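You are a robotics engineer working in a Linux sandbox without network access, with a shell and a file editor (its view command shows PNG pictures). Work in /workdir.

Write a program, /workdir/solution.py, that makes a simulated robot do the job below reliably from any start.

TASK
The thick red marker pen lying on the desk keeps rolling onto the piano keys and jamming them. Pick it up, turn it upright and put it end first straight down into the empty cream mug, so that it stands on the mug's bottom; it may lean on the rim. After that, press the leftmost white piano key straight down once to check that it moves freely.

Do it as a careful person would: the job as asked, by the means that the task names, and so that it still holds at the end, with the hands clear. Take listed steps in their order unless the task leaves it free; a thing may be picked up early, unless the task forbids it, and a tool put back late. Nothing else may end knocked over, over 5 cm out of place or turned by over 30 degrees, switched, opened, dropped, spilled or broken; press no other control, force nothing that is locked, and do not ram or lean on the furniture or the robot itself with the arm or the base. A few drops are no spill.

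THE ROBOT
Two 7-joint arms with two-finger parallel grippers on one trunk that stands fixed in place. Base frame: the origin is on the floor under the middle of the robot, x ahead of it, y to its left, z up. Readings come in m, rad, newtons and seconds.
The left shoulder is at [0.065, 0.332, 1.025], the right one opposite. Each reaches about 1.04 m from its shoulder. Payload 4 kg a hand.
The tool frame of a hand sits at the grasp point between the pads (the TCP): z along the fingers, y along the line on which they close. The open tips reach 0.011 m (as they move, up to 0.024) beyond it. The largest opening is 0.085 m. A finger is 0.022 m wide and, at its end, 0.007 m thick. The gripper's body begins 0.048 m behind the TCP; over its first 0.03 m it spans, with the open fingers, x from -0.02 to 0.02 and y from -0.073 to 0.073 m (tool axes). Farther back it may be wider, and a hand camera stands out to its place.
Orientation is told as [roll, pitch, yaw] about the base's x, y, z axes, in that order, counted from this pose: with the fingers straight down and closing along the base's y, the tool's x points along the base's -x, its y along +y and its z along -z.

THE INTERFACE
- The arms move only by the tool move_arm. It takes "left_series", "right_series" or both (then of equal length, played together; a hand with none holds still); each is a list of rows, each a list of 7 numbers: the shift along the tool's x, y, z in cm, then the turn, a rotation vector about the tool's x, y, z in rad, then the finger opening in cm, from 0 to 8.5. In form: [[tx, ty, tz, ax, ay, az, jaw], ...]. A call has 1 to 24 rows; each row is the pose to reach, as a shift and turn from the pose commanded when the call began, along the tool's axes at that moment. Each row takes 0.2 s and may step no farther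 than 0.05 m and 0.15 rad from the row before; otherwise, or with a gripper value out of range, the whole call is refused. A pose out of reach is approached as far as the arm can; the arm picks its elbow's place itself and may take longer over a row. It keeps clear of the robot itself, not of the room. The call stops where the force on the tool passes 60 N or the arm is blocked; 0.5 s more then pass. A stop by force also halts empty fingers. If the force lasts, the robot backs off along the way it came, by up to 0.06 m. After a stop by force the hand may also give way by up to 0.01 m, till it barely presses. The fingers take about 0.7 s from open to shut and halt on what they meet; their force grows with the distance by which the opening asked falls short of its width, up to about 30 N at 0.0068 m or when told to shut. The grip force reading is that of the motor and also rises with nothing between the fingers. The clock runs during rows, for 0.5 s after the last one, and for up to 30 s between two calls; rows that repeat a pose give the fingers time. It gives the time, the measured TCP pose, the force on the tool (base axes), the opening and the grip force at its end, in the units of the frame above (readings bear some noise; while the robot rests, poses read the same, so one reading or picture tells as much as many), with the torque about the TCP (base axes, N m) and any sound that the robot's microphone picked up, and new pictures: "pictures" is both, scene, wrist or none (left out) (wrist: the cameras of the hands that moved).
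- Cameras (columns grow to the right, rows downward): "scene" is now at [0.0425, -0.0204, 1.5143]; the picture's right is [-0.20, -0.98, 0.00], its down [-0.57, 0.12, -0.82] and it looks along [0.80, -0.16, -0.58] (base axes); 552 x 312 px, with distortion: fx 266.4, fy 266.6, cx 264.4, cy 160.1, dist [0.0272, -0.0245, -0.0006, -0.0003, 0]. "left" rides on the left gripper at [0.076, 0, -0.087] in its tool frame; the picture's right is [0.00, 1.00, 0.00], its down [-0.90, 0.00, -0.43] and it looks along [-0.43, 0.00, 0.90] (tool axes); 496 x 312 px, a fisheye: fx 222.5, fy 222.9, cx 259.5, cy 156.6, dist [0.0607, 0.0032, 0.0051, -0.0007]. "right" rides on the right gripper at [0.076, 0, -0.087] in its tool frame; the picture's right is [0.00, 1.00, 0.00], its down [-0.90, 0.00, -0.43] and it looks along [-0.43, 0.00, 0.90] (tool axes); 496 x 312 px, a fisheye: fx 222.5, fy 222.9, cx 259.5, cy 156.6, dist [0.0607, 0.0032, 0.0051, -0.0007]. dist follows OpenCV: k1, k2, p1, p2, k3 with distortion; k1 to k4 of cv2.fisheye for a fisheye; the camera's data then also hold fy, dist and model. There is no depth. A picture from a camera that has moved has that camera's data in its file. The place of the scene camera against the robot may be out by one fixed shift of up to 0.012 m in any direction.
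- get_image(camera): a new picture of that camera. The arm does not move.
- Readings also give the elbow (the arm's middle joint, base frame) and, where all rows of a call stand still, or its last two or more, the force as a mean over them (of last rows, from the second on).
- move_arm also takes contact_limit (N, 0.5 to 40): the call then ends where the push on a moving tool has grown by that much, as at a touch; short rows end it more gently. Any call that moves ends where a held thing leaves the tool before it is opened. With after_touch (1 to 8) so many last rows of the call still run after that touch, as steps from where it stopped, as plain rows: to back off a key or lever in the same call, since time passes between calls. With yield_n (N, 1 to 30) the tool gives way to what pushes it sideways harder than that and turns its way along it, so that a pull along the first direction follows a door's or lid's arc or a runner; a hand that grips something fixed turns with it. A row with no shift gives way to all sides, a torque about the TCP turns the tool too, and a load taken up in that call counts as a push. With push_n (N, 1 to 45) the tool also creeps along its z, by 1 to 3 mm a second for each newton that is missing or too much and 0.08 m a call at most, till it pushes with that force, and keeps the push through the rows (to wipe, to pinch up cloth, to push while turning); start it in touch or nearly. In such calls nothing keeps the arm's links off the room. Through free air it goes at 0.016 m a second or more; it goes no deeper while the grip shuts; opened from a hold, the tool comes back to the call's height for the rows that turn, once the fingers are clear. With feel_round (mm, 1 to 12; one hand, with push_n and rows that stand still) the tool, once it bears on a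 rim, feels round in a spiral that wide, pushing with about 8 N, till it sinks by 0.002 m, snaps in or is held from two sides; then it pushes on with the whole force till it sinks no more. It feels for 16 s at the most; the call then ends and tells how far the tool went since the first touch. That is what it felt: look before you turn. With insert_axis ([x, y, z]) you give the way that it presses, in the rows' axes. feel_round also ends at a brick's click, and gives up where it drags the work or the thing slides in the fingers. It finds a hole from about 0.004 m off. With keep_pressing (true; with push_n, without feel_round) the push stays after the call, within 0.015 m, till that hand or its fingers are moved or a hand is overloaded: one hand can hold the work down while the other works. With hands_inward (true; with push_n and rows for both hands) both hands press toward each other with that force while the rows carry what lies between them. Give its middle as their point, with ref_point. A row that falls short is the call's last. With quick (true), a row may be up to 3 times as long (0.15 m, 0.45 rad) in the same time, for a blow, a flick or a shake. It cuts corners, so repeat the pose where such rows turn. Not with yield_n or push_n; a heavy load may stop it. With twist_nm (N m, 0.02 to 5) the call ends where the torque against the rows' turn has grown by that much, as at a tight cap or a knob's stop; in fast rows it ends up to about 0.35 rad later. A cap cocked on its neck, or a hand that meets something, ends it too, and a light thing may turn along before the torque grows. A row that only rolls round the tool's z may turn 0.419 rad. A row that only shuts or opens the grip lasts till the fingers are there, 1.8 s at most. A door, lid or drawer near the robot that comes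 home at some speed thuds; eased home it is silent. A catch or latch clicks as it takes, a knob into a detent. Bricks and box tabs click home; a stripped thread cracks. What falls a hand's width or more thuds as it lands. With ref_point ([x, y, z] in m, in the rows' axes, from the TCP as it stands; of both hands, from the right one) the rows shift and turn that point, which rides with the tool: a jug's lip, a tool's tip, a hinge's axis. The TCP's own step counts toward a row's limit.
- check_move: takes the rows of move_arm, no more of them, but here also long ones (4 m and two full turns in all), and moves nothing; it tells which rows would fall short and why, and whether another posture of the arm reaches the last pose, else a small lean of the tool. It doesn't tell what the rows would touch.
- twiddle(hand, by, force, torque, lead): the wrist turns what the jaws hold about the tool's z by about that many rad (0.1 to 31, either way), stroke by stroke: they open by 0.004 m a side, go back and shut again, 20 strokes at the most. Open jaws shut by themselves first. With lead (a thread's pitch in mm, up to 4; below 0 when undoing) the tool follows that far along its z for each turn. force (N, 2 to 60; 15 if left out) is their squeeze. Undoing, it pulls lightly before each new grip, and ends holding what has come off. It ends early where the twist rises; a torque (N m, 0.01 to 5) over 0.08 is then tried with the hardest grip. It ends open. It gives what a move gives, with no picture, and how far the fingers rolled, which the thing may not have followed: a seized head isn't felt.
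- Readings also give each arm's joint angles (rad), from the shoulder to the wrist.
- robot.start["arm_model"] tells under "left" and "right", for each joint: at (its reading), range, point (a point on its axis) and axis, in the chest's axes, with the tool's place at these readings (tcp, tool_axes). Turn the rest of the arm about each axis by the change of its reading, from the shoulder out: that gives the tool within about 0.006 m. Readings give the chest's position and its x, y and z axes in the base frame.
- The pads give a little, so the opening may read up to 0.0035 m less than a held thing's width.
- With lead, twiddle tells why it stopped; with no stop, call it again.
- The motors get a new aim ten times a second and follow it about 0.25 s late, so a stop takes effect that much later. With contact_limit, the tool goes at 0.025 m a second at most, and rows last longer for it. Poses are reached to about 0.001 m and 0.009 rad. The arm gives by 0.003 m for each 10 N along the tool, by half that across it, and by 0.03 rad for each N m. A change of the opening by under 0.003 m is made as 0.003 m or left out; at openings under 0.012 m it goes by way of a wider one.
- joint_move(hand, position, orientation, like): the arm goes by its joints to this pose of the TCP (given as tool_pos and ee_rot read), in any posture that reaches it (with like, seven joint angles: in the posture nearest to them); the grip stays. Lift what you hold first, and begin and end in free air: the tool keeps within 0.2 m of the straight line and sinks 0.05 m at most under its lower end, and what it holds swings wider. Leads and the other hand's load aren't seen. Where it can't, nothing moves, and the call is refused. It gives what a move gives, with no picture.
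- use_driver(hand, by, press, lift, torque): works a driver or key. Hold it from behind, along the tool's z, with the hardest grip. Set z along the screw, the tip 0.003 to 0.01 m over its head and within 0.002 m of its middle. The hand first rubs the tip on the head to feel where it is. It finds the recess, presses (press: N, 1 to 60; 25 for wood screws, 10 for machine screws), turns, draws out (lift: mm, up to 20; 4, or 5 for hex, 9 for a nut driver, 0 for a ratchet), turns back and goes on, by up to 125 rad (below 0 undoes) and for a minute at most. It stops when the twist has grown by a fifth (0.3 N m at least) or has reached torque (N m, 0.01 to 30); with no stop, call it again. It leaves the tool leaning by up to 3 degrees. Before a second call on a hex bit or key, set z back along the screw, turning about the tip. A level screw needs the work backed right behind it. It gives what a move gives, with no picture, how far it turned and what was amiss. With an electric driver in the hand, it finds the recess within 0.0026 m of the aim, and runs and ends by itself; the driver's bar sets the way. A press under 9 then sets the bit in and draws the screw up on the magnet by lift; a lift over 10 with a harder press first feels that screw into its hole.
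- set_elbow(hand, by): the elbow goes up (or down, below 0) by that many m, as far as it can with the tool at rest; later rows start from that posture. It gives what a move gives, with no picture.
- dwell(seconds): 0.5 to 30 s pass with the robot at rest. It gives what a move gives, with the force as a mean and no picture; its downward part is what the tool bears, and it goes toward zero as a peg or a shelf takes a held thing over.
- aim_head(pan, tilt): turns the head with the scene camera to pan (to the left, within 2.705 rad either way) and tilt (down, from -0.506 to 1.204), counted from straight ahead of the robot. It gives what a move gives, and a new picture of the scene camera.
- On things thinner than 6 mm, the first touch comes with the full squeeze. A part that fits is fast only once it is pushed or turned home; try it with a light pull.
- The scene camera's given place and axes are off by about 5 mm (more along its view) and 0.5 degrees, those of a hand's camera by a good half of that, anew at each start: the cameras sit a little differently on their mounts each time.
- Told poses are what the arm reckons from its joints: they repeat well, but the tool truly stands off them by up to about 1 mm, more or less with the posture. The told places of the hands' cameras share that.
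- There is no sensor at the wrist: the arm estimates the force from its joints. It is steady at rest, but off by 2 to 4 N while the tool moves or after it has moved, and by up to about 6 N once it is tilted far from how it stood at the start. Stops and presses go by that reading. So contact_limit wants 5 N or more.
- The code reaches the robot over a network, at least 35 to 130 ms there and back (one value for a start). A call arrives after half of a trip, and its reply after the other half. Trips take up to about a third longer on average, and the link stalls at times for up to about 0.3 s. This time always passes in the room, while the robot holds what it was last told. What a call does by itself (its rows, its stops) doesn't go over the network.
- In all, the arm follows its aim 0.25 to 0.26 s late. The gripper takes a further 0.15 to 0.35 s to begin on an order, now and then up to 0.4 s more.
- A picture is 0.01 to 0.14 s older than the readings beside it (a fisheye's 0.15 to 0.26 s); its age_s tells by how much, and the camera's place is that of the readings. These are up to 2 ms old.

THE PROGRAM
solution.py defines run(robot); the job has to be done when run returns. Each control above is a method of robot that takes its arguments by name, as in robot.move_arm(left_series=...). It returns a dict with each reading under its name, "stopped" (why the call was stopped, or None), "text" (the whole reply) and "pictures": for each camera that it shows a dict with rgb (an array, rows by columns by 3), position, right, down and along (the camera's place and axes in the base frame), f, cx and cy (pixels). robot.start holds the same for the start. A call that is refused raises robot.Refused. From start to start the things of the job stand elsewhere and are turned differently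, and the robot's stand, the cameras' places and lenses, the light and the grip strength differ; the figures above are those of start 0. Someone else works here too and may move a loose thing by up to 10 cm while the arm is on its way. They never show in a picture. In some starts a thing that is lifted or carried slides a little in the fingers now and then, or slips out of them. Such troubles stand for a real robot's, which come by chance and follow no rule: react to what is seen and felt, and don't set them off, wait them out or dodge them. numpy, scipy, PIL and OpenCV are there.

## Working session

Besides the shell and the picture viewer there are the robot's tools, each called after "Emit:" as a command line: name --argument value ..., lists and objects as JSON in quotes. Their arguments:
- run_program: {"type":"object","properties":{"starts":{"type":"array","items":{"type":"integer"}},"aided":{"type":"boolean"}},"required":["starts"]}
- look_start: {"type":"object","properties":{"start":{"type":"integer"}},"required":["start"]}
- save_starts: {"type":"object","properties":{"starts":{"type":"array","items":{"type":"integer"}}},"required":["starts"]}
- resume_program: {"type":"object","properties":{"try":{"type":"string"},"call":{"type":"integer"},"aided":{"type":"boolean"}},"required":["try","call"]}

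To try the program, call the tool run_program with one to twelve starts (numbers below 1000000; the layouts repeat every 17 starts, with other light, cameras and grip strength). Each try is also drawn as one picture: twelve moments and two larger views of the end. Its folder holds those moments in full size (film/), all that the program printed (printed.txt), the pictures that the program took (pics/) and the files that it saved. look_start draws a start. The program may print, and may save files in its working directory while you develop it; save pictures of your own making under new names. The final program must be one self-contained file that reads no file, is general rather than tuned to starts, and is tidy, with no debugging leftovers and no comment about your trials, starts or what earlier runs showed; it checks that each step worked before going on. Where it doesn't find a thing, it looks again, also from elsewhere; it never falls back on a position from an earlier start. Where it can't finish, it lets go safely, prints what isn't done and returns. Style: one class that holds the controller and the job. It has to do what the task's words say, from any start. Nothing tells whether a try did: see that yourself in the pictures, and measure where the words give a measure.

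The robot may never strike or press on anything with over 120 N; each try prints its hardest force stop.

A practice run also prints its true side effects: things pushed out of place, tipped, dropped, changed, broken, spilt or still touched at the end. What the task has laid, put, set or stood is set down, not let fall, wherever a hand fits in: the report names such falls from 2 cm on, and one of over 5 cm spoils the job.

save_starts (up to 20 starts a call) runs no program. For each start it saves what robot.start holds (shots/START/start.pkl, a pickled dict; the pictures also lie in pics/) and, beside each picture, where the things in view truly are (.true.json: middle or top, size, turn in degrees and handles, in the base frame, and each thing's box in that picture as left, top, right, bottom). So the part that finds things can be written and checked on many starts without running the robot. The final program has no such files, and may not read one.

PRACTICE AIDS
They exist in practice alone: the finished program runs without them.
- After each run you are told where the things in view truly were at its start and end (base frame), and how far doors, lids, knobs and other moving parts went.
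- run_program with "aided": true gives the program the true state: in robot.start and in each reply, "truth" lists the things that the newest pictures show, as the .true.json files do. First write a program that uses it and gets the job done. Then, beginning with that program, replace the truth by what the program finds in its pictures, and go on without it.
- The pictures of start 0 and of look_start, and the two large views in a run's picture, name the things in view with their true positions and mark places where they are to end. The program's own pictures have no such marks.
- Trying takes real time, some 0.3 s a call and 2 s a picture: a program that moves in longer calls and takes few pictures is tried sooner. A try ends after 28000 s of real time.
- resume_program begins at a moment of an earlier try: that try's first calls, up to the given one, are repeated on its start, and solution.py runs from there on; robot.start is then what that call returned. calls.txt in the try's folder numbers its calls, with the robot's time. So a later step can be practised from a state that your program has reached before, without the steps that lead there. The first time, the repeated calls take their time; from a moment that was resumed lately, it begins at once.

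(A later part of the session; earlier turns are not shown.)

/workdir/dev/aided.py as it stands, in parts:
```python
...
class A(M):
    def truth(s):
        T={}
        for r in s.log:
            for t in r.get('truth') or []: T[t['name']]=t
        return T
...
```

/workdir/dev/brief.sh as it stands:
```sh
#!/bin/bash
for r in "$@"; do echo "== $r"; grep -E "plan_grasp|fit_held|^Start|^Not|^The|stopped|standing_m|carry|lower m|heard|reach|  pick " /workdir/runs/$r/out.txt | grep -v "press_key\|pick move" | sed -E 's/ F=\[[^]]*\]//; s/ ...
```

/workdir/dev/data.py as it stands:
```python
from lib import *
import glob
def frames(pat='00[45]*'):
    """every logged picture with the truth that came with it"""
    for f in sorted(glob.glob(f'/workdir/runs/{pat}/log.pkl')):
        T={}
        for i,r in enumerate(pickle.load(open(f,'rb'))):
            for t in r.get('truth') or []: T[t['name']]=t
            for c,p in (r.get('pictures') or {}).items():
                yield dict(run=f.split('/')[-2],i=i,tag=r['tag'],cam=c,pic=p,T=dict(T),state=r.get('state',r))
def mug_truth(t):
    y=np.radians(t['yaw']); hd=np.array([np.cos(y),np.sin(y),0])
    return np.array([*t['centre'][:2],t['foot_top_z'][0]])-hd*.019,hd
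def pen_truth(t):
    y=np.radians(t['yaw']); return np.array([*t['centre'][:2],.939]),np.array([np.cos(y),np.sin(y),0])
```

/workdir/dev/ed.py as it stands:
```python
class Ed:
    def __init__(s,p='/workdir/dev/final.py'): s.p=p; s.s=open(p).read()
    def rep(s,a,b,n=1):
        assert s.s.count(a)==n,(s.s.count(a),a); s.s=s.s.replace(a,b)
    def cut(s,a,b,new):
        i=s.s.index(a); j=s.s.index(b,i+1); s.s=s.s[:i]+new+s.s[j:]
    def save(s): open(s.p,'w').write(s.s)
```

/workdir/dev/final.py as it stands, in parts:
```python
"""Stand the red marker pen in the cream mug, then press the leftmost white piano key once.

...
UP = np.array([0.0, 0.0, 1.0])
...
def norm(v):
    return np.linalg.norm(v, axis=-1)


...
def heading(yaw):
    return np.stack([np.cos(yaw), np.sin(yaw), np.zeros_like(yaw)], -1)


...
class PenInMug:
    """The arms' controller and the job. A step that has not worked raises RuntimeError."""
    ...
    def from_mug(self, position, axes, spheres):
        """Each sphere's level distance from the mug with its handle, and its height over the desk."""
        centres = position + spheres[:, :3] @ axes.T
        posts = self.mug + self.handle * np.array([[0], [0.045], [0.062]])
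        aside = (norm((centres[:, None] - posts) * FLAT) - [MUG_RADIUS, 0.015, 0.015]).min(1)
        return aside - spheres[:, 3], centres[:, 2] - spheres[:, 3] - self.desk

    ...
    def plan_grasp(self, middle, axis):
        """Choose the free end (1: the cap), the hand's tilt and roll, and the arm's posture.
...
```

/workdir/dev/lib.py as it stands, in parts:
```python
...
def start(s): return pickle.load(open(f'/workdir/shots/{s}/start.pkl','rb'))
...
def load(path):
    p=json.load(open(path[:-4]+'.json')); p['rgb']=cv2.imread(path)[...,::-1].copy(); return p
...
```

```bash
cd /workdir/dev; python - <<'E'
from data import *
for f in sorted(glob.glob('/workdir/runs/00[4-9]*/log.pkl')):
    last=None; out=[]; mug=None
    for i,r in enumerate(pickle.load(open(f,'rb'))):
        for t in r.get('truth') or []:
            if t['name']=='mug' and mug is None: mug=t['centre'][:2]
            if t['name']=='marker pen' and t['centre'][2]<.942:
                c=(t['centre'][:2],t['yaw'])
                if last is None or np.linalg.norm(np.subtract(c[0],last[0]))>.015: out.append(c)
                last=c
    print(f.split('/')[-2],mug,out)
E
cat > t_mc.py <<'E'
from data import *
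import final as F,sys,time
from multiprocessing import Pool
def one(k):
    rng=np.random.default_rng(k); s=k%17
    class R: start=start(s); Refused=ValueError
    T=truth(s); j=F.PenInMug(R); j.desk=.93; j.mug,j.handle=mug_truth(T['mug']); m,a=pen_truth(T['marker pen'])
    front=[t for n,t in T.items() if 'key' in n or 'piano' in n]
    for _ in range(100):
        if sys.argv[1]=='moved': m2=m+F.heading(rng.uniform(0,6.3))*rng.uniform(.05,.1); yaw=np.arctan2(a[1],a[0])+rng.uniform(-.5,.5)
        else: m2=m+(j.mug-m)*F.FLAT*rng.uniform(0,1.2)+rng.normal(0,.04,3)*F.FLAT; yaw=rng.uniform(0,6.3)
        pts=m2+F.heading(yaw)*np.linspace(-.06,.06,9)[:,None]
        if j.from_mug(0,np.eye(3),np.c_[pts,np.full(9,.0087)])[0].min()>0: break
    gap=j.from_mug(0,np.eye(3),np.c_[pts,np.full(9,.0087)])[0].min()
    try: r=j.plan_grasp(m2,F.heading(yaw))[:3]
    except RuntimeError: r=None
    return s,m2,yaw,gap,r,j.mug
if __name__=='__main__':
    with Pool() as p: R=p.map(one,range(int(sys.argv[2])))
    bad=[r for r in R if r[4] is None]; print(len(bad),'of',len(R))
    for s,m,y,g,r,mug in bad[:25]: print(s,m[:2].round(3),round(np.degrees(y)%180),'gap %.3f'%g,mug[:2].round(3))
E
nproc; export OMP_NUM_THREADS=1; time python t_mc.py moved 340; python t_mc.py slipped 340
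```

```text
004_start0 [0.909, 0.154] [([0.692, 0.214], -22.0)]
005_start1 [0.858, 0.137] [([0.648, 0.085], 142.0), ([0.692, 0.092], 111.0), ([0.669, 0.106], 112.0)]
005_start13 [0.857, 0.088] [([0.572, 0.093], -99.0), ([0.657, 0.063], -95.0)]
005_start15 [0.808, 0.11] [([0.851, 0.221], -14.0), ([0.735, 0.245], 164.0)]
005_start2 [0.98, 0.173] [([0.62, 0.213], -92.0), ([0.704, 0.195], -93.0)]
005_start3 [0.876, 0.111] [([0.652, 0.088], -40.0)]
005_start4 [0.824, 0.164] [([0.716, 0.104], -72.0), ([0.711, 0.184], -69.0)]
005_start5 [0.792, 0.18] [([0.642, 0.168], -109.0), ([0.635, 0.142], -108.0)]
005_start6 [0.838, 0.101] [([0.603, 0.102], 62.0), ([0.649, 0.127], 60.0)]
006_start7 [0.87, 0.198] [([0.583, 0.23], 13.0), ([0.598, 0.181], 8.0), ([0.612, 0.144], -7.0)]
006_start8 [0.847, 0.064] [([0.591, 0.152], 131.0), ([0.617, 0.11], 133.0)]
007_start10 [0.795, 0.191] [([0.649, 0.189], -175.0), ([0.669, 0.176], -173.0), ([0.695, 0.16], -171.0)]
007_start7 [0.87, 0.198] [([0.583, 0.23], 13.0), ([0.633, 0.216], 12.0)]
007_start9 [0.858, 0.181] [([0.646, 0.107], -41.0)]
008_start1 [0.858, 0.137] [([0.648, 0.085], 142.0), ([0.714, 0.113], 133.0)]
008_start11 [0.936, 0.2] [([0.656, 0.195], -89.0), ([0.745, 0.189], -109.0)]
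008_start12 [0.968, 0.134] [([0.644, 0.198], 35.0)]
008_start14 [0.785, 0.044] [([0.669, 0.171], 161.0)]
008_start16 [0.863, 0.182] [([0.645, 0.162], 172.0)]
2
4 of 340
15 [0.893 0.153] 154 gap 0.008 [0.815 0.128]
15 [0.893 0.181] 172 gap 0.015 [0.815 0.128]
15 [0.903 0.153] 138 gap 0.029 [0.815 0.128]
15 [0.886 0.181] 177 gap 0.009 [0.815 0.128]
34 of 340
0 [0.983 0.207] 158 gap 0.011 [0.91  0.173]
6 [ 0.815 -0.006] 63 gap 0.001 [0.821 0.093]
1 [0.893 0.191] 175 gap 0.012 [0.839 0.134]
6 [0.796 0.034] 128 gap 0.007 [0.821 0.093]
14 [0.872 0.064] 147 gap 0.004 [0.804 0.045]
15 [0.852 0.201] 11 gap 0.017 [0.815 0.128]
16 [0.817 0.069] 85 gap 0.001 [0.857 0.164]
15 [0.885 0.115] 48 gap 0.012 [0.815 0.128]
16 [0.948 0.207] 81 gap 0.035 [0.857 0.164]
8 [0.861 0.107] 161 gap 0.004 [0.828 0.064]
15 [0.863 0.201] 21 gap 0.004 [0.815 0.128]
0 [1.014 0.134] 93 gap 0.053 [0.91  0.173]
4 [0.788 0.189] 63 gap 0.002 [0.822 0.145]
15 [0.892 0.264] 67 gap 0.049 [0.815 0.128]
0 [1.    0.115] 104 gap 0.027 [0.91  0.173]
0 [0.971 0.145] 67 gap 0.018 [0.91  0.173]
8 [ 0.778 -0.007] 88 gap 0.001 [0.828 0.064]
13 [0.921 0.146] 99 gap 0.010 [0.868 0.104]
14 [ 0.805 -0.062] 67 gap 0.008 [0.804 0.045]
12 [1.073 0.159] 62 gap 0.038 [0.959 0.117]
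13 [0.975 0.046] 7 gap 0.032 [0.868 0.104]
15 [0.901 0.23 ] 69 gap 0.031 [0.815 0.128]
11 [1.048 0.179] 132 gap 0.010 [0.917 0.196]
4 [0.868 0.099] 12 gap 0.006 [0.822 0.145]
15 [0.905 0.152] 49 gap 0.007 [0.815 0.128]
real	3m7.634s
user	5m17.509s
sys	0m0.747s
```

Emit:
run_program --starts '[11,12,16,15]' --aided true

```text
start 11: the program ran to its end; ended at 196 s after 99 calls; force stops 0; side effects: none; picture: runs/009_start11/film.png
truly, at the start (base frame, m): marker pen middle [0.656, 0.195, 0.939], turned -89.0 degrees; mug middle [0.936, 0.2, 0.977], turned 11.0 degrees; bottom c piano key middle [0.574, -0.032, 0.869], turned to -0.0 degrees (shut 0.0, open 4.0); bottom d piano key middle [0.574, -0.057, 0.869], turned to -0.0 degrees (shut 0.0, open 4.0); bottom e piano key middle [0.574, -0.083, 0.869], turned to -0.0 degrees (shut 0.0, open 4.0); bottom f piano key middle [0.573, -0.102, 0.869], turned to -0.0 degrees (shut 0.0, open 4.0); bottom g piano key middle [0.572, -0.127, 0.869], turned to -0.0 degrees (shut 0.0, open 4.0); bottom a piano key middle [0.572, -0.152, 0.869], turned to -0.0 degrees (shut 0.0, open 4.0); bottom d sharp piano key middle [0.61, -0.071, 0.878], turned to -0.0 degrees (shut 0.0, open 4.0); bottom c sharp piano key middle [0.61, -0.043, 0.878], turned to -0.0 degrees (shut 0.0, open 4.0); bottom b piano key middle [0.573, -0.177, 0.869], turned to -0.0 degrees (shut 0.0, open 4.0); bottom f sharp piano key middle [0.61, -0.113, 0.878], turned to -0.0 degrees (shut 0.0, open 4.0); modulation wheel middle [0.598, 0.011, 0.874], turned to 0.0 degrees (shut 0.0, open 40.0); bottom g sharp piano key middle [0.61, -0.139, 0.878], turned to -0.0 degrees (shut 0.0, open 4.0); low c piano key middle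 [0.574, -0.196, 0.869], turned to -0.0 degrees (shut 0.0, open 4.0); bottom a sharp piano key middle [0.61, -0.166, 0.878], turned to -0.0 degrees (shut 0.0, open 4.0)
truly, at the end (base frame, m): marker pen middle [0.923, 0.199, 1.004], turned 120.0 degrees; mug middle [0.936, 0.2, 0.977], turned 11.0 degrees; bottom c piano key middle [0.574, -0.032, 0.869], turned to -0.0 degrees (shut 0.0, open 4.0); low f piano key middle [0.573, -0.266, 0.869], turned to -0.0 degrees (shut 0.0, open 4.0); low g piano key middle [0.572, -0.291, 0.869], turned to -0.0 degrees (shut 0.0, open 4.0); low e piano key middle [0.574, -0.247, 0.869], turned to -0.0 degrees (shut 0.0, open 4.0); low a piano key middle [0.572, -0.316, 0.869], turned to -0.0 degrees (shut 0.0, open 4.0); low d piano key middle [0.574, -0.221, 0.869], turned to -0.0 degrees (shut 0.0, open 4.0); low f sharp piano key middle [0.61, -0.277, 0.878], turned to -0.0 degrees (shut 0.0, open 4.0); low g sharp piano key middle [0.61, -0.303, 0.878], turned to -0.0 degrees (shut 0.0, open 4.0); low d sharp piano key middle [0.61, -0.235, 0.878], turned to -0.0 degrees (shut 0.0, open 4.0); low b piano key middle [0.573, -0.341, 0.869], turned to -0.0 degrees (shut 0.0, open 4.0); low c piano key middle [0.574, -0.196, 0.869], turned to -0.0 degrees (shut 0.0, open 4.0); low a sharp piano key middle [0.61, -0.33, 0.878], turned to -0.0 degrees (shut 0.0, open 4.0); low c sharp piano key middle [0.61, -0.208, 0.878], turned to -0.0 degrees (shut 0.0, open 4.0); middle c piano key middle [0.574, -0.36, 0.869], turned to -0.0 degrees (shut 0.0, open 4.0)
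truly, parts that move: bottom c piano key turns from 0 (shut) to 4 (open) degrees: -0 at the start, -0 to 3.7 on the way, -0 at the end; bottom d piano key turns from 0 (shut) to 4 (open) degrees: -0 at the start, -0 to -0 on the way, -0 at the end; bottom e piano key turns from 0 (shut) to 4 (open) degrees: -0 at the start, -0 to -0 on the way, -0 at the end; bottom f piano key turns from 0 (shut) to 4 (open) degrees: -0 at the start, -0 to -0 on the way, -0 at the end; bottom g piano key turns from 0 (shut) to 4 (open) degrees: -0 at the start, -0 to -0 on the way, -0 at the end; bottom a piano key turns from 0 (shut) to 4 (open) degrees: -0 at the start, -0 to -0 on the way, -0 at the end; bottom d sharp piano key turns from 0 (shut) to 4 (open) degrees: -0 at the start, -0 to -0 on the way, -0 at the end; bottom c sharp piano key turns from 0 (shut) to 4 (open) degrees: -0 at the start, -0 to -0 on the way, -0 at the end
Starting on the pen again: the pen does not lie where it was seen.
Starting on the pen again: the pen has left the fingers.
Done: the pen is in the mug and the key moves.

start 12: the program ran to its end; ended at 176 s after 79 calls; force stops 0; side effects: none; picture: runs/009_start12/film.png
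truly, at the start (base frame, m): marker pen middle [0.644, 0.198, 0.939], turned 35.0 degrees; mug middle [0.968, 0.134, 0.977], turned 62.0 degrees; bottom c piano key middle [0.574, -0.082, 0.869], turned to -0.0 degrees (shut 0.0, open 4.0); bottom d piano key middle [0.574, -0.107, 0.869], turned to -0.0 degrees (shut 0.0, open 4.0); bottom e piano key middle [0.574, -0.133, 0.869], turned to -0.0 degrees (shut 0.0, open 4.0); bottom f piano key middle [0.573, -0.152, 0.869], turned to -0.0 degrees (shut 0.0, open 4.0); bottom g piano key middle [0.572, -0.177, 0.869], turned to -0.0 degrees (shut 0.0, open 4.0); bottom a piano key middle [0.572, -0.202, 0.869], turned to -0.0 degrees (shut 0.0, open 4.0); bottom c sharp piano key middle [0.61, -0.093, 0.878], turned to -0.0 degrees (shut 0.0, open 4.0); bottom d sharp piano key middle [0.61, -0.121, 0.878], turned to -0.0 degrees (shut 0.0, open 4.0); modulation wheel middle [0.598, -0.039, 0.874], turned to 0.0 degrees (shut 0.0, open 40.0); bottom f sharp piano key middle [0.61, -0.163, 0.878], turned to -0.0 degrees (shut 0.0, open 4.0); bottom b piano key middle [0.573, -0.227, 0.869], turned to -0.0 degrees (shut 0.0, open 4.0); pitch wheel middle [0.598, -0.004, 0.874], turned to 0.0 degrees (shut 0.0, open 40.0); bottom g sharp piano key middle [0.61, -0.189, 0.878], turned to -0.0 degrees (shut 0.0, open 4.0); low c piano key middle [0.574, -0.246, 0.869], turned to -0.0 degrees (shut 0.0, open 4.0)
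truly, at the end (base frame, m): marker pen middle [0.968, 0.121, 1.004], turned 126.0 degrees; mug middle [0.968, 0.134, 0.977], turned 62.0 degrees; bottom c piano key middle [0.574, -0.082, 0.869], turned to -0.0 degrees (shut 0.0, open 4.0); low d piano key middle [0.574, -0.271, 0.869], turned to -0.0 degrees (shut 0.0, open 4.0); low c piano key middle [0.574, -0.246, 0.869], turned to -0.0 degrees (shut 0.0, open 4.0); low e piano key middle [0.574, -0.297, 0.869], turned to -0.0 degrees (shut 0.0, open 4.0); bottom b piano key middle [0.573, -0.227, 0.869], turned to -0.0 degrees (shut 0.0, open 4.0); low f piano key middle [0.573, -0.316, 0.869], turned to -0.0 degrees (shut 0.0, open 4.0); low c sharp piano key middle [0.61, -0.258, 0.878], turned to -0.0 degrees (shut 0.0, open 4.0); low d sharp piano key middle [0.61, -0.285, 0.878], turned to -0.0 degrees (shut 0.0, open 4.0); bottom a piano key middle [0.572, -0.202, 0.869], turned to -0.0 degrees (shut 0.0, open 4.0); low g piano key middle [0.572, -0.341, 0.869], turned to -0.0 degrees (shut 0.0, open 4.0); bottom a sharp piano key middle [0.61, -0.216, 0.878], turned to -0.0 degrees (shut 0.0, open 4.0); low f sharp piano key middle [0.61, -0.327, 0.878], turned to -0.0 degrees (shut 0.0, open 4.0); bottom g piano key middle [0.572, -0.177, 0.869], turned to -0.0 degrees (shut 0.0, open 4.0); low a piano key middle [0.572, -0.366, 0.869], turned to -0.0 degrees (shut 0.0, open 4.0)
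truly, parts that move: bottom c piano key turns from 0 (shut) to 4 (open) degrees: -0 at the start, -0 to 3.7 on the way, -0 at the end; bottom d piano key turns from 0 (shut) to 4 (open) degrees: -0 at the start, -0 to -0 on the way, -0 at the end; bottom e piano key turns from 0 (shut) to 4 (open) degrees: -0 at the start, -0 to -0 on the way, -0 at the end; bottom f piano key turns from 0 (shut) to 4 (open) degrees: -0 at the start, -0 to -0 on the way, -0 at the end; bottom g piano key turns from 0 (shut) to 4 (open) degrees: -0 at the start, -0 to -0 on the way, -0 at the end; bottom a piano key turns from 0 (shut) to 4 (open) degrees: -0 at the start, -0 to -0 on the way, -0 at the end; bottom c sharp piano key turns from 0 (shut) to 4 (open) degrees: -0 at the start, -0 to -0 on the way, -0 at the end; bottom d sharp piano key turns from 0 (shut) to 4 (open) degrees: -0 at the start, -0 to -0 on the way, -0 at the end
Starting on the pen again: the pen does not lie where it was seen.
Done: the pen is in the mug and the key moves.

start 16: the program ran to its end; ended at 129 s after 60 calls; force stops 0; side effects: none; picture: runs/009_start16/film.png
truly, at the start (base frame, m): marker pen middle [0.645, 0.162, 0.939], turned 172.0 degrees; mug middle [0.863, 0.182, 0.977], turned 71.0 degrees; bottom c piano key middle [0.524, -0.032, 0.869], turned to -0.0 degrees (shut 0.0, open 4.0); bottom d piano key middle [0.524, -0.057, 0.869], turned to -0.0 degrees (shut 0.0, open 4.0); bottom e piano key middle [0.524, -0.083, 0.869], turned to -0.0 degrees (shut 0.0, open 4.0); bottom f piano key middle [0.523, -0.102, 0.869], turned to -0.0 degrees (shut 0.0, open 4.0); bottom g piano key middle [0.522, -0.127, 0.869], turned to -0.0 degrees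 (shut 0.0, open 4.0); bottom d sharp piano key middle [0.56, -0.071, 0.878], turned to -0.0 degrees (shut 0.0, open 4.0); bottom a piano key middle [0.522, -0.152, 0.869], turned to -0.0 degrees (shut 0.0, open 4.0); bottom c sharp piano key middle [0.56, -0.043, 0.878], turned to -0.0 degrees (shut 0.0, open 4.0); bottom f sharp piano key middle [0.56, -0.113, 0.878], turned to -0.0 degrees (shut 0.0, open 4.0); bottom b piano key middle [0.523, -0.177, 0.869], turned to -0.0 degrees (shut 0.0, open 4.0); bottom g sharp piano key middle [0.56, -0.139, 0.878], turned to -0.0 degrees (shut 0.0, open 4.0); modulation wheel middle [0.548, 0.011, 0.874], turned to 0.0 degrees (shut 0.0, open 40.0); bottom a sharp piano key middle [0.56, -0.166, 0.878], turned to -0.0 degrees (shut 0.0, open 4.0); low c piano key middle [0.524, -0.196, 0.869], turned to -0.0 degrees (shut 0.0, open 4.0)
truly, at the end (base frame, m): marker pen middle [0.864, 0.162, 1.004], turned -8.0 degrees; mug middle [0.863, 0.182, 0.977], turned 71.0 degrees; bottom c piano key middle [0.524, -0.032, 0.869], turned to -0.0 degrees (shut 0.0, open 4.0); low f sharp piano key middle [0.56, -0.277, 0.878], turned to -0.0 degrees (shut 0.0, open 4.0); low f piano key middle [0.523, -0.266, 0.869], turned to -0.0 degrees (shut 0.0, open 4.0); low g sharp piano key middle [0.56, -0.303, 0.878], turned to -0.0 degrees (shut 0.0, open 4.0); low d sharp piano key middle [0.56, -0.235, 0.878], turned to -0.0 degrees (shut 0.0, open 4.0); low g piano key middle [0.522, -0.291, 0.869], turned to -0.0 degrees (shut 0.0, open 4.0); low e piano key middle [0.524, -0.247, 0.869], turned to -0.0 degrees (shut 0.0, open 4.0); low a piano key middle [0.522, -0.316, 0.869], turned to -0.0 degrees (shut 0.0, open 4.0);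 low d piano key middle [0.524, -0.221, 0.869], turned to -0.0 degrees (shut 0.0, open 4.0); low a sharp piano key middle [0.56, -0.33, 0.878], turned to -0.0 degrees (shut 0.0, open 4.0); low c sharp piano key middle [0.56, -0.208, 0.878], turned to -0.0 degrees (shut 0.0, open 4.0); low b piano key middle [0.523, -0.341, 0.869], turned to -0.0 degrees (shut 0.0, open 4.0); low c piano key middle [0.524, -0.196, 0.869], turned to -0.0 degrees (shut 0.0, open 4.0); middle c piano key middle [0.524, -0.36, 0.869], turned to -0.0 degrees (shut 0.0, open 4.0)
truly, parts that move: bottom c piano key turns from 0 (shut) to 4 (open) degrees: -0 at the start, -0 to 3.7 on the way, -0 at the end; bottom d piano key turns from 0 (shut) to 4 (open) degrees: -0 at the start, -0 to -0 on the way, -0 at the end; bottom e piano key turns from 0 (shut) to 4 (open) degrees: -0 at the start, -0 to -0 on the way, -0 at the end; bottom f piano key turns from 0 (shut) to 4 (open) degrees: -0 at the start, -0 to -0 on the way, -0 at the end; bottom g piano key turns from 0 (shut) to 4 (open) degrees: -0 at the start, -0 to -0 on the way, -0 at the end; bottom d sharp piano key turns from 0 (shut) to 4 (open) degrees: -0 at the start, -0 to -0 on the way, -0 at the end; bottom a piano key turns from 0 (shut) to 4 (open) degrees: -0 at the start, -0 to -0 on the way, -0 at the end; bottom c sharp piano key turns from 0 (shut) to 4 (open) degrees: -0 at the start, -0 to -0 on the way, -0 at the end
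Done: the pen is in the mug and the key moves.

start 15: the program ran to its end; ended at 125 s after 59 calls; force stops 0; side effects: none; picture: runs/009_start15/film.png
truly, at the start (base frame, m): marker pen middle [0.851, 0.221, 0.939], turned -14.0 degrees; mug middle [0.808, 0.11, 0.977], turned -112.0 degrees; bottom c piano key middle [0.574, -0.082, 0.869], turned to -0.0 degrees (shut 0.0, open 4.0); bottom f piano key middle [0.573, -0.152, 0.869], turned to -0.0 degrees (shut 0.0, open 4.0); bottom e piano key middle [0.574, -0.133, 0.869], turned to -0.0 degrees (shut 0.0, open 4.0); bottom d piano key middle [0.574, -0.107, 0.869], turned to -0.0 degrees (shut 0.0, open 4.0); bottom g piano key middle [0.572, -0.177, 0.869], turned to -0.0 degrees (shut 0.0, open 4.0); bottom a piano key middle [0.572, -0.202, 0.869], turned to -0.0 degrees (shut 0.0, open 4.0); bottom b piano key middle [0.573, -0.227, 0.869], turned to -0.0 degrees (shut 0.0, open 4.0); bottom d sharp piano key middle [0.61, -0.121, 0.878], turned to -0.0 degrees (shut 0.0, open 4.0); bottom f sharp piano key middle [0.61, -0.163, 0.878], turned to -0.0 degrees (shut 0.0, open 4.0); bottom c sharp piano key middle [0.61, -0.093, 0.878], turned to -0.0 degrees (shut 0.0, open 4.0); low c piano key middle [0.574, -0.246, 0.869], turned to -0.0 degrees (shut 0.0, open 4.0); bottom g sharp piano key middle [0.61, -0.189, 0.878], turned to -0.0 degrees (shut 0.0, open 4.0); modulation wheel middle [0.598, -0.039, 0.874], turned to 0.0 degrees (shut 0.0, open 40.0); bottom a sharp piano key middle [0.61, -0.216, 0.878], turned to -0.0 degrees (shut 0.0, open 4.0)
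truly, at the end (base frame, m): marker pen middle [0.809, 0.133, 1.004], turned -19.0 degrees; mug middle [0.808, 0.11, 0.977], turned -112.0 degrees; bottom c piano key middle [0.574, -0.082, 0.869], turned to -0.0 degrees (shut 0.0, open 4.0); low d piano key middle [0.574, -0.271, 0.869], turned to -0.0 degrees (shut 0.0, open 4.0); low c piano key middle [0.574, -0.246, 0.869], turned to -0.0 degrees (shut 0.0, open 4.0); low e piano key middle [0.574, -0.297, 0.869], turned to -0.0 degrees (shut 0.0, open 4.0); bottom b piano key middle [0.573, -0.227, 0.869], turned to -0.0 degrees (shut 0.0, open 4.0); low f piano key middle [0.573, -0.316, 0.869], turned to -0.0 degrees (shut 0.0, open 4.0); low c sharp piano key middle [0.61, -0.258, 0.878], turned to -0.0 degrees (shut 0.0, open 4.0); low d sharp piano key middle [0.61, -0.285, 0.878], turned to -0.0 degrees (shut 0.0, open 4.0); bottom a piano key middle [0.572, -0.202, 0.869], turned to -0.0 degrees (shut 0.0, open 4.0); low g piano key middle [0.572, -0.341, 0.869], turned to -0.0 degrees (shut 0.0, open 4.0); bottom a sharp piano key middle [0.61, -0.216, 0.878], turned to -0.0 degrees (shut 0.0, open 4.0); low f sharp piano key middle [0.61, -0.327, 0.878], turned to -0.0 degrees (shut 0.0, open 4.0); bottom g piano key middle [0.572, -0.177, 0.869], turned to -0.0 degrees (shut 0.0, open 4.0); low a piano key middle [0.572, -0.366, 0.869], turned to -0.0 degrees (shut 0.0, open 4.0)
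truly, parts that move: bottom c piano key turns from 0 (shut) to 4 (open) degrees: -0 at the start, -0 to 3.7 on the way, -0 at the end; bottom f piano key turns from 0 (shut) to 4 (open) degrees: -0 at the start, -0 to -0 on the way, -0 at the end; bottom e piano key turns from 0 (shut) to 4 (open) degrees: -0 at the start, -0 to -0 on the way, -0 at the end; bottom d piano key turns from 0 (shut) to 4 (open) degrees: -0 at the start, -0 to -0 on the way, -0 at the end; bottom g piano key turns from 0 (shut) to 4 (open) degrees: -0 at the start, -0 to -0 on the way, -0 at the end; bottom a piano key turns from 0 (shut) to 4 (open) degrees: -0 at the start, -0 to -0 on the way, -0 at the end; bottom b piano key turns from 0 (shut) to 4 (open) degrees: -0 at the start, -0 to -0 on the way, -0 at the end; bottom d sharp piano key turns from 0 (shut) to 4 (open) degrees: -0 at the start, -0 to -0 on the way, -0 at the end
Done: the pen is in the mug and the key moves.
```

```bash
cd /workdir/dev; ./brief.sh 009_start11 009_start12 009_start16 009_start15 | cut -c1-150 | grep -v " carry [0-9]* t.*\] *$"; grep -B3 "does not lie" ../runs/009_start1[12]/out.txt | cut -c1-170; grep -E "fit_keys|fit_band|seam|press_key" ../runs/009_start1[26]/out.txt | cut -c20-190
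```

```text
== 009_start11
       plan_grasp [1, 0.0873, 0.0, [0.1104, 0.7658, 0.0044, 1.0139, -0.0921, 1.3535, -1.6585]]
Starting on the pen again: the pen does not lie where it was seen.
       plan_grasp [1, 0.2618, 0.1396, [0.0511, 0.8654, -0.0022, 0.8467, -0.2535, 1.2687, -1.616]]
       pick [0.9288, [-0.1018, -0.0, 0.0495], [-0.9659, 0.0, 0.2588]]
34 carry 24 t=72.8 p=[0.7442, 0.2209, 0.9859] w=0.0 q=[0.05, 0.82, 0.0, 0.86, -0.25, 1.24, -1.52] stopped in row 5 (left hand): the held thing left th
Starting on the pen again: the pen has left the fingers.
       plan_grasp [-1, 0.0873, -0.2793, [0.3592, 0.8926, 0.003, 0.7866, 0.2042, 1.2507, 1.0797]]
       pick [0.9283, [-0.1052, -0.0, 0.0306], [-0.9962, 0.0, 0.0872]]
       fit_held_pen ('match 0.48 pitch 13.4 end -1', [[-0.1015, 0.0, 0.0482]], 'middle err mm (tool)', [3.7, -2.9, 0.1])
       fit_held_pen ('match 0.49 pitch 12.0 end -1', [[-0.1014, 0.0, 0.0466]], 'middle err mm (tool)', [3.8, -3.3, -0.0])
66 lower 23 t=134.5 p=[0.8979, 0.2064, 1.0693] w=0.0175 q=[0.01, 0.79, -0.25, 1.43, -0.21, -0.41, 0.35]  
69 lower 24 t=139.9 p=[0.8982, 0.2067, 1.0504] w=0.0175 q=[0.0, 0.82, -0.26, 1.44, -0.18, -0.47, 0.33] stopped in row 21 (left hand): TOUCH
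       standing_match [0.9919000267982483]
== 009_start12
       plan_grasp [1, 0.3491, 0.0, [0.4415, 0.592, 0.0006, 1.3913, 0.3626, 1.021, 1.8851]]
Starting on the pen again: the pen does not lie where it was seen.
       plan_grasp [1, 0.3491, 0.0, [0.4219, 0.5595, -0.0096, 1.4499, 0.1892, 0.8172, 2.6372]]
       pick [0.9302, [-0.0988, -0.0, 0.0559], [-0.9397, 0.0, 0.342]]
       fit_held_pen ('match 0.46 pitch 17.8 end 1', [[-0.0918, 0.0, 0.0513]], 'middle err mm (tool)', [5.9, -3.4, -1.9])
45 lower 24 t=112.1 p=[0.9503, 0.1283, 1.0694] w=0.0167 q=[0.2, 0.9, -0.04, 1.04, -0.73, -0.02, 0.76]  
46 lower 1 t=113.0 p=[0.9501, 0.129, 1.0656] w=0.0167 q=[0.18, 0.9, -0.1, 1.05, -0.71, -0.05, 0.78]  
49 lower 24 t=118.2 p=[0.9499, 0.128, 1.0463] w=0.0167 q=[0.13, 0.93, -0.2, 1.07, -0.73, -0.12, 0.87] stopped in row 20 (left hand): TOUCH
       standing_match [0.9987000226974487]
== 009_start16
       plan_grasp [-1, 0.3491, 0.0, [0.1976, 0.5351, -0.1494, 1.5296, 0.1814, 0.7423, 2.8928]]
       pick [0.9306, [-0.0989, 0.0, 0.0565], [-0.9397, 0.0, 0.342]]
       fit_held_pen ('match 0.41 pitch 20.4 end -1', [[-0.102, 0.0, 0.0552]], 'middle err mm (tool)', [1.0, -0.6, -2.9])
26 lower 22 t=68.3 p=[0.8458, 0.1666, 1.0761] w=0.0199 q=[-0.05, 0.69, -0.42, 1.52, -0.51, -0.31, 0.72]  
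29 lower 24 t=73.6 p=[0.8456, 0.1663, 1.0532] w=0.0199 q=[-0.08, 0.74, -0.46, 1.55, -0.45, -0.38, 0.69] stopped in row 21 (left hand): TOUCH
       standing_match [0.992900013923645]
== 009_start15
       plan_grasp [1, 0.6632, 0.0, [0.1074, 0.7148, 0.0387, 1.3105, -0.2451, 0.469, -2.822]]
       pick [0.9308, [-0.0826, 0.0, 0.0889], [-0.788, 0.0, 0.6157]]
       fit_held_pen ('match 0.63 pitch 36.7 end 1', [[-0.0911, 0.0, 0.0887]], 'middle err mm (tool)', [-0.1, 0.2, -4.4])
27 lower 21 t=69.7 p=[0.7932, 0.137, 1.0887] w=0.0168 q=[0.03, 0.58, -0.38, 1.35, 0.55, 0.38, -0.41]  
30 lower 24 t=75.2 p=[0.7929, 0.1363, 1.0661] w=0.0168 q=[0.06, 0.59, -0.33, 1.4, 0.57, 0.3, -0.44] stopped in row 22 (left hand): TOUCH
       standing_match [0.9995999932289124]
../runs/009_start11/out.txt-10 pick move_arm left 2 t=30.6 p=[0.655, 0.2385, 0.9941] F=[0.6, 1.9, 0.5] w=0.0425 q=[0.12, 0.74, 0.04, 0.93, -0.11, 1.46, -1.66]  
../runs/009_start11/out.txt-11 confirm_pen pic left ([0.744, 0.173, 0.938], -87.0, 162, [0.936, 0.2, 0.977])
../runs/009_start11/out.txt-       fit_lying_pen [0.3361, [0.743, 0.1773, 0.9371], [0.0796, -0.9968, 0.0]]
../runs/009_start11/out.txt:Starting on the pen again: the pen does not lie where it was seen.
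--
../runs/009_start12/out.txt-15 pick move_arm left 2 t=41.5 p=[0.6041, 0.164, 0.9864] F=[1.1, 0.7, -0.1] w=0.0424 q=[0.44, 0.54, -0.03, 1.38, 0.37, 1.08, 1.9]  
../runs/009_start12/out.txt-16 confirm_pen pic left ([0.671, 0.11, 0.939], -3.0, 144, [0.968, 0.134, 0.977])
../runs/009_start12/out.txt-       fit_lying_pen [0.6256, [0.676, 0.111, 0.9384], [0.9995, -0.0325, 0.0]]
../runs/009_start12/out.txt:Starting on the pen again: the pen does not lie where it was seen.
/out.txt:       fit_band [0.9117, [0.5273, -0.0765, 0.8712], -0.0525]
/out.txt:       fit_band [0.9538, [0.5143, -0.07, 0.8712], -0.0425]
/out.txt:       fit_keys [0.7675, [0.5103, -0.0712, 0.8839], -0.0078]
/out.txt:       fit_keys [0.8773, [0.5109, -0.0713, 0.8834], -0.0031]
/out.txt:       fit_keys [0.7726, [0.5134, -0.0719, 0.8838], -0.0209]
/out.txt:       seam_offset [0.0002]
/out.txt:75 press_key move_arm right 24 t=166.6 p=[0.5326, -0.0842, 0.895] F=[0.2, 0.3, 1.5] w=0.0 q=[0.44, 0.66, -0.06, 1.42, 0.04, 1.07, 2.61] stopped in row 24 (right h
/out.txt:       fit_band [0.8863, [0.4818, -0.0255, 0.8644], -0.01]
/out.txt:       fit_band [0.9412, [0.4766, -0.0242, 0.8644], -0.055]
/out.txt:       fit_keys [0.8111, [0.4641, -0.0239, 0.8883], -0.01]
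/out.txt:       fit_keys [0.8827, [0.4639, -0.024, 0.888], 0.0003]
/out.txt:       fit_keys [0.8224, [0.4619, -0.0245, 0.888], 0.0144]
/out.txt:       seam_offset [-0.0021]
/out.txt:55 press_key move_arm right 24 t=117.9 p=[0.4814, -0.034, 0.8949] F=[0.1, -0.2, 0.6] w=0.0 q=[0.61, 0.62, -0.01, 1.49, 0.0, 1.03, 2.54]  ['heard: click']
/out.txt:56 press_key move_arm right 4 t=119.2 p=[0.4813, -0.034, 0.8949] F=[0.3, -0.8, 0.4] w=0.0 q=[0.6, 0.62, -0.01, 1.49, 0.01, 1.03, 2.54] stopped in row 3 (right han
```

View /workdir/runs/009_start12/film.png

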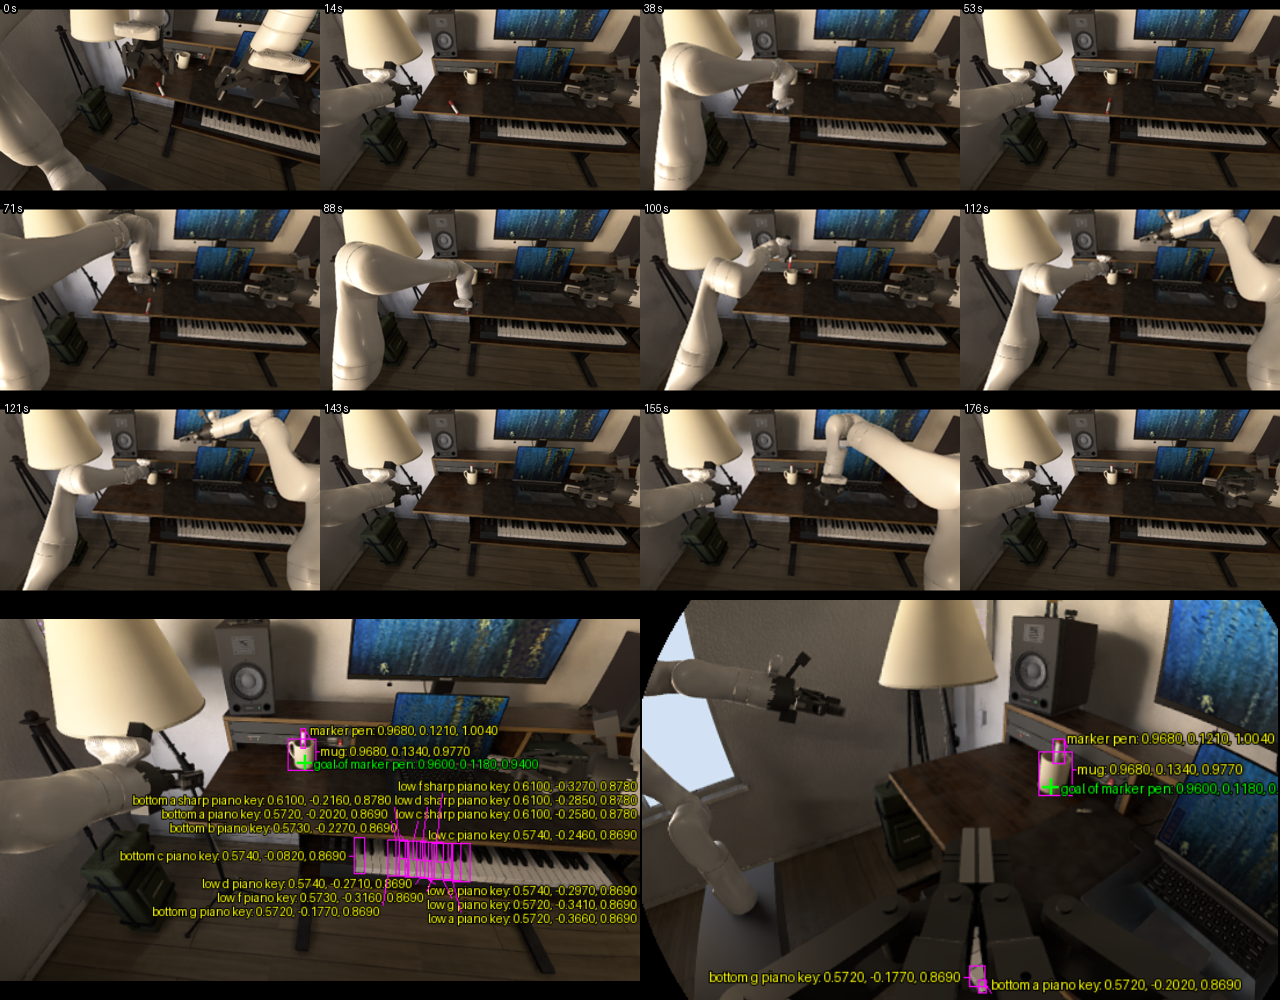

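```bash
cd /workdir/dev; cat > e1.py <<'E'
from ed import Ed
e=Ed()
e.rep("(position - UP * 0.05, axes), step=0.0018","(position - UP * 0.06, axes), step=0.0018")
e.save()
E
python e1.py
```

```text
(no output)
```

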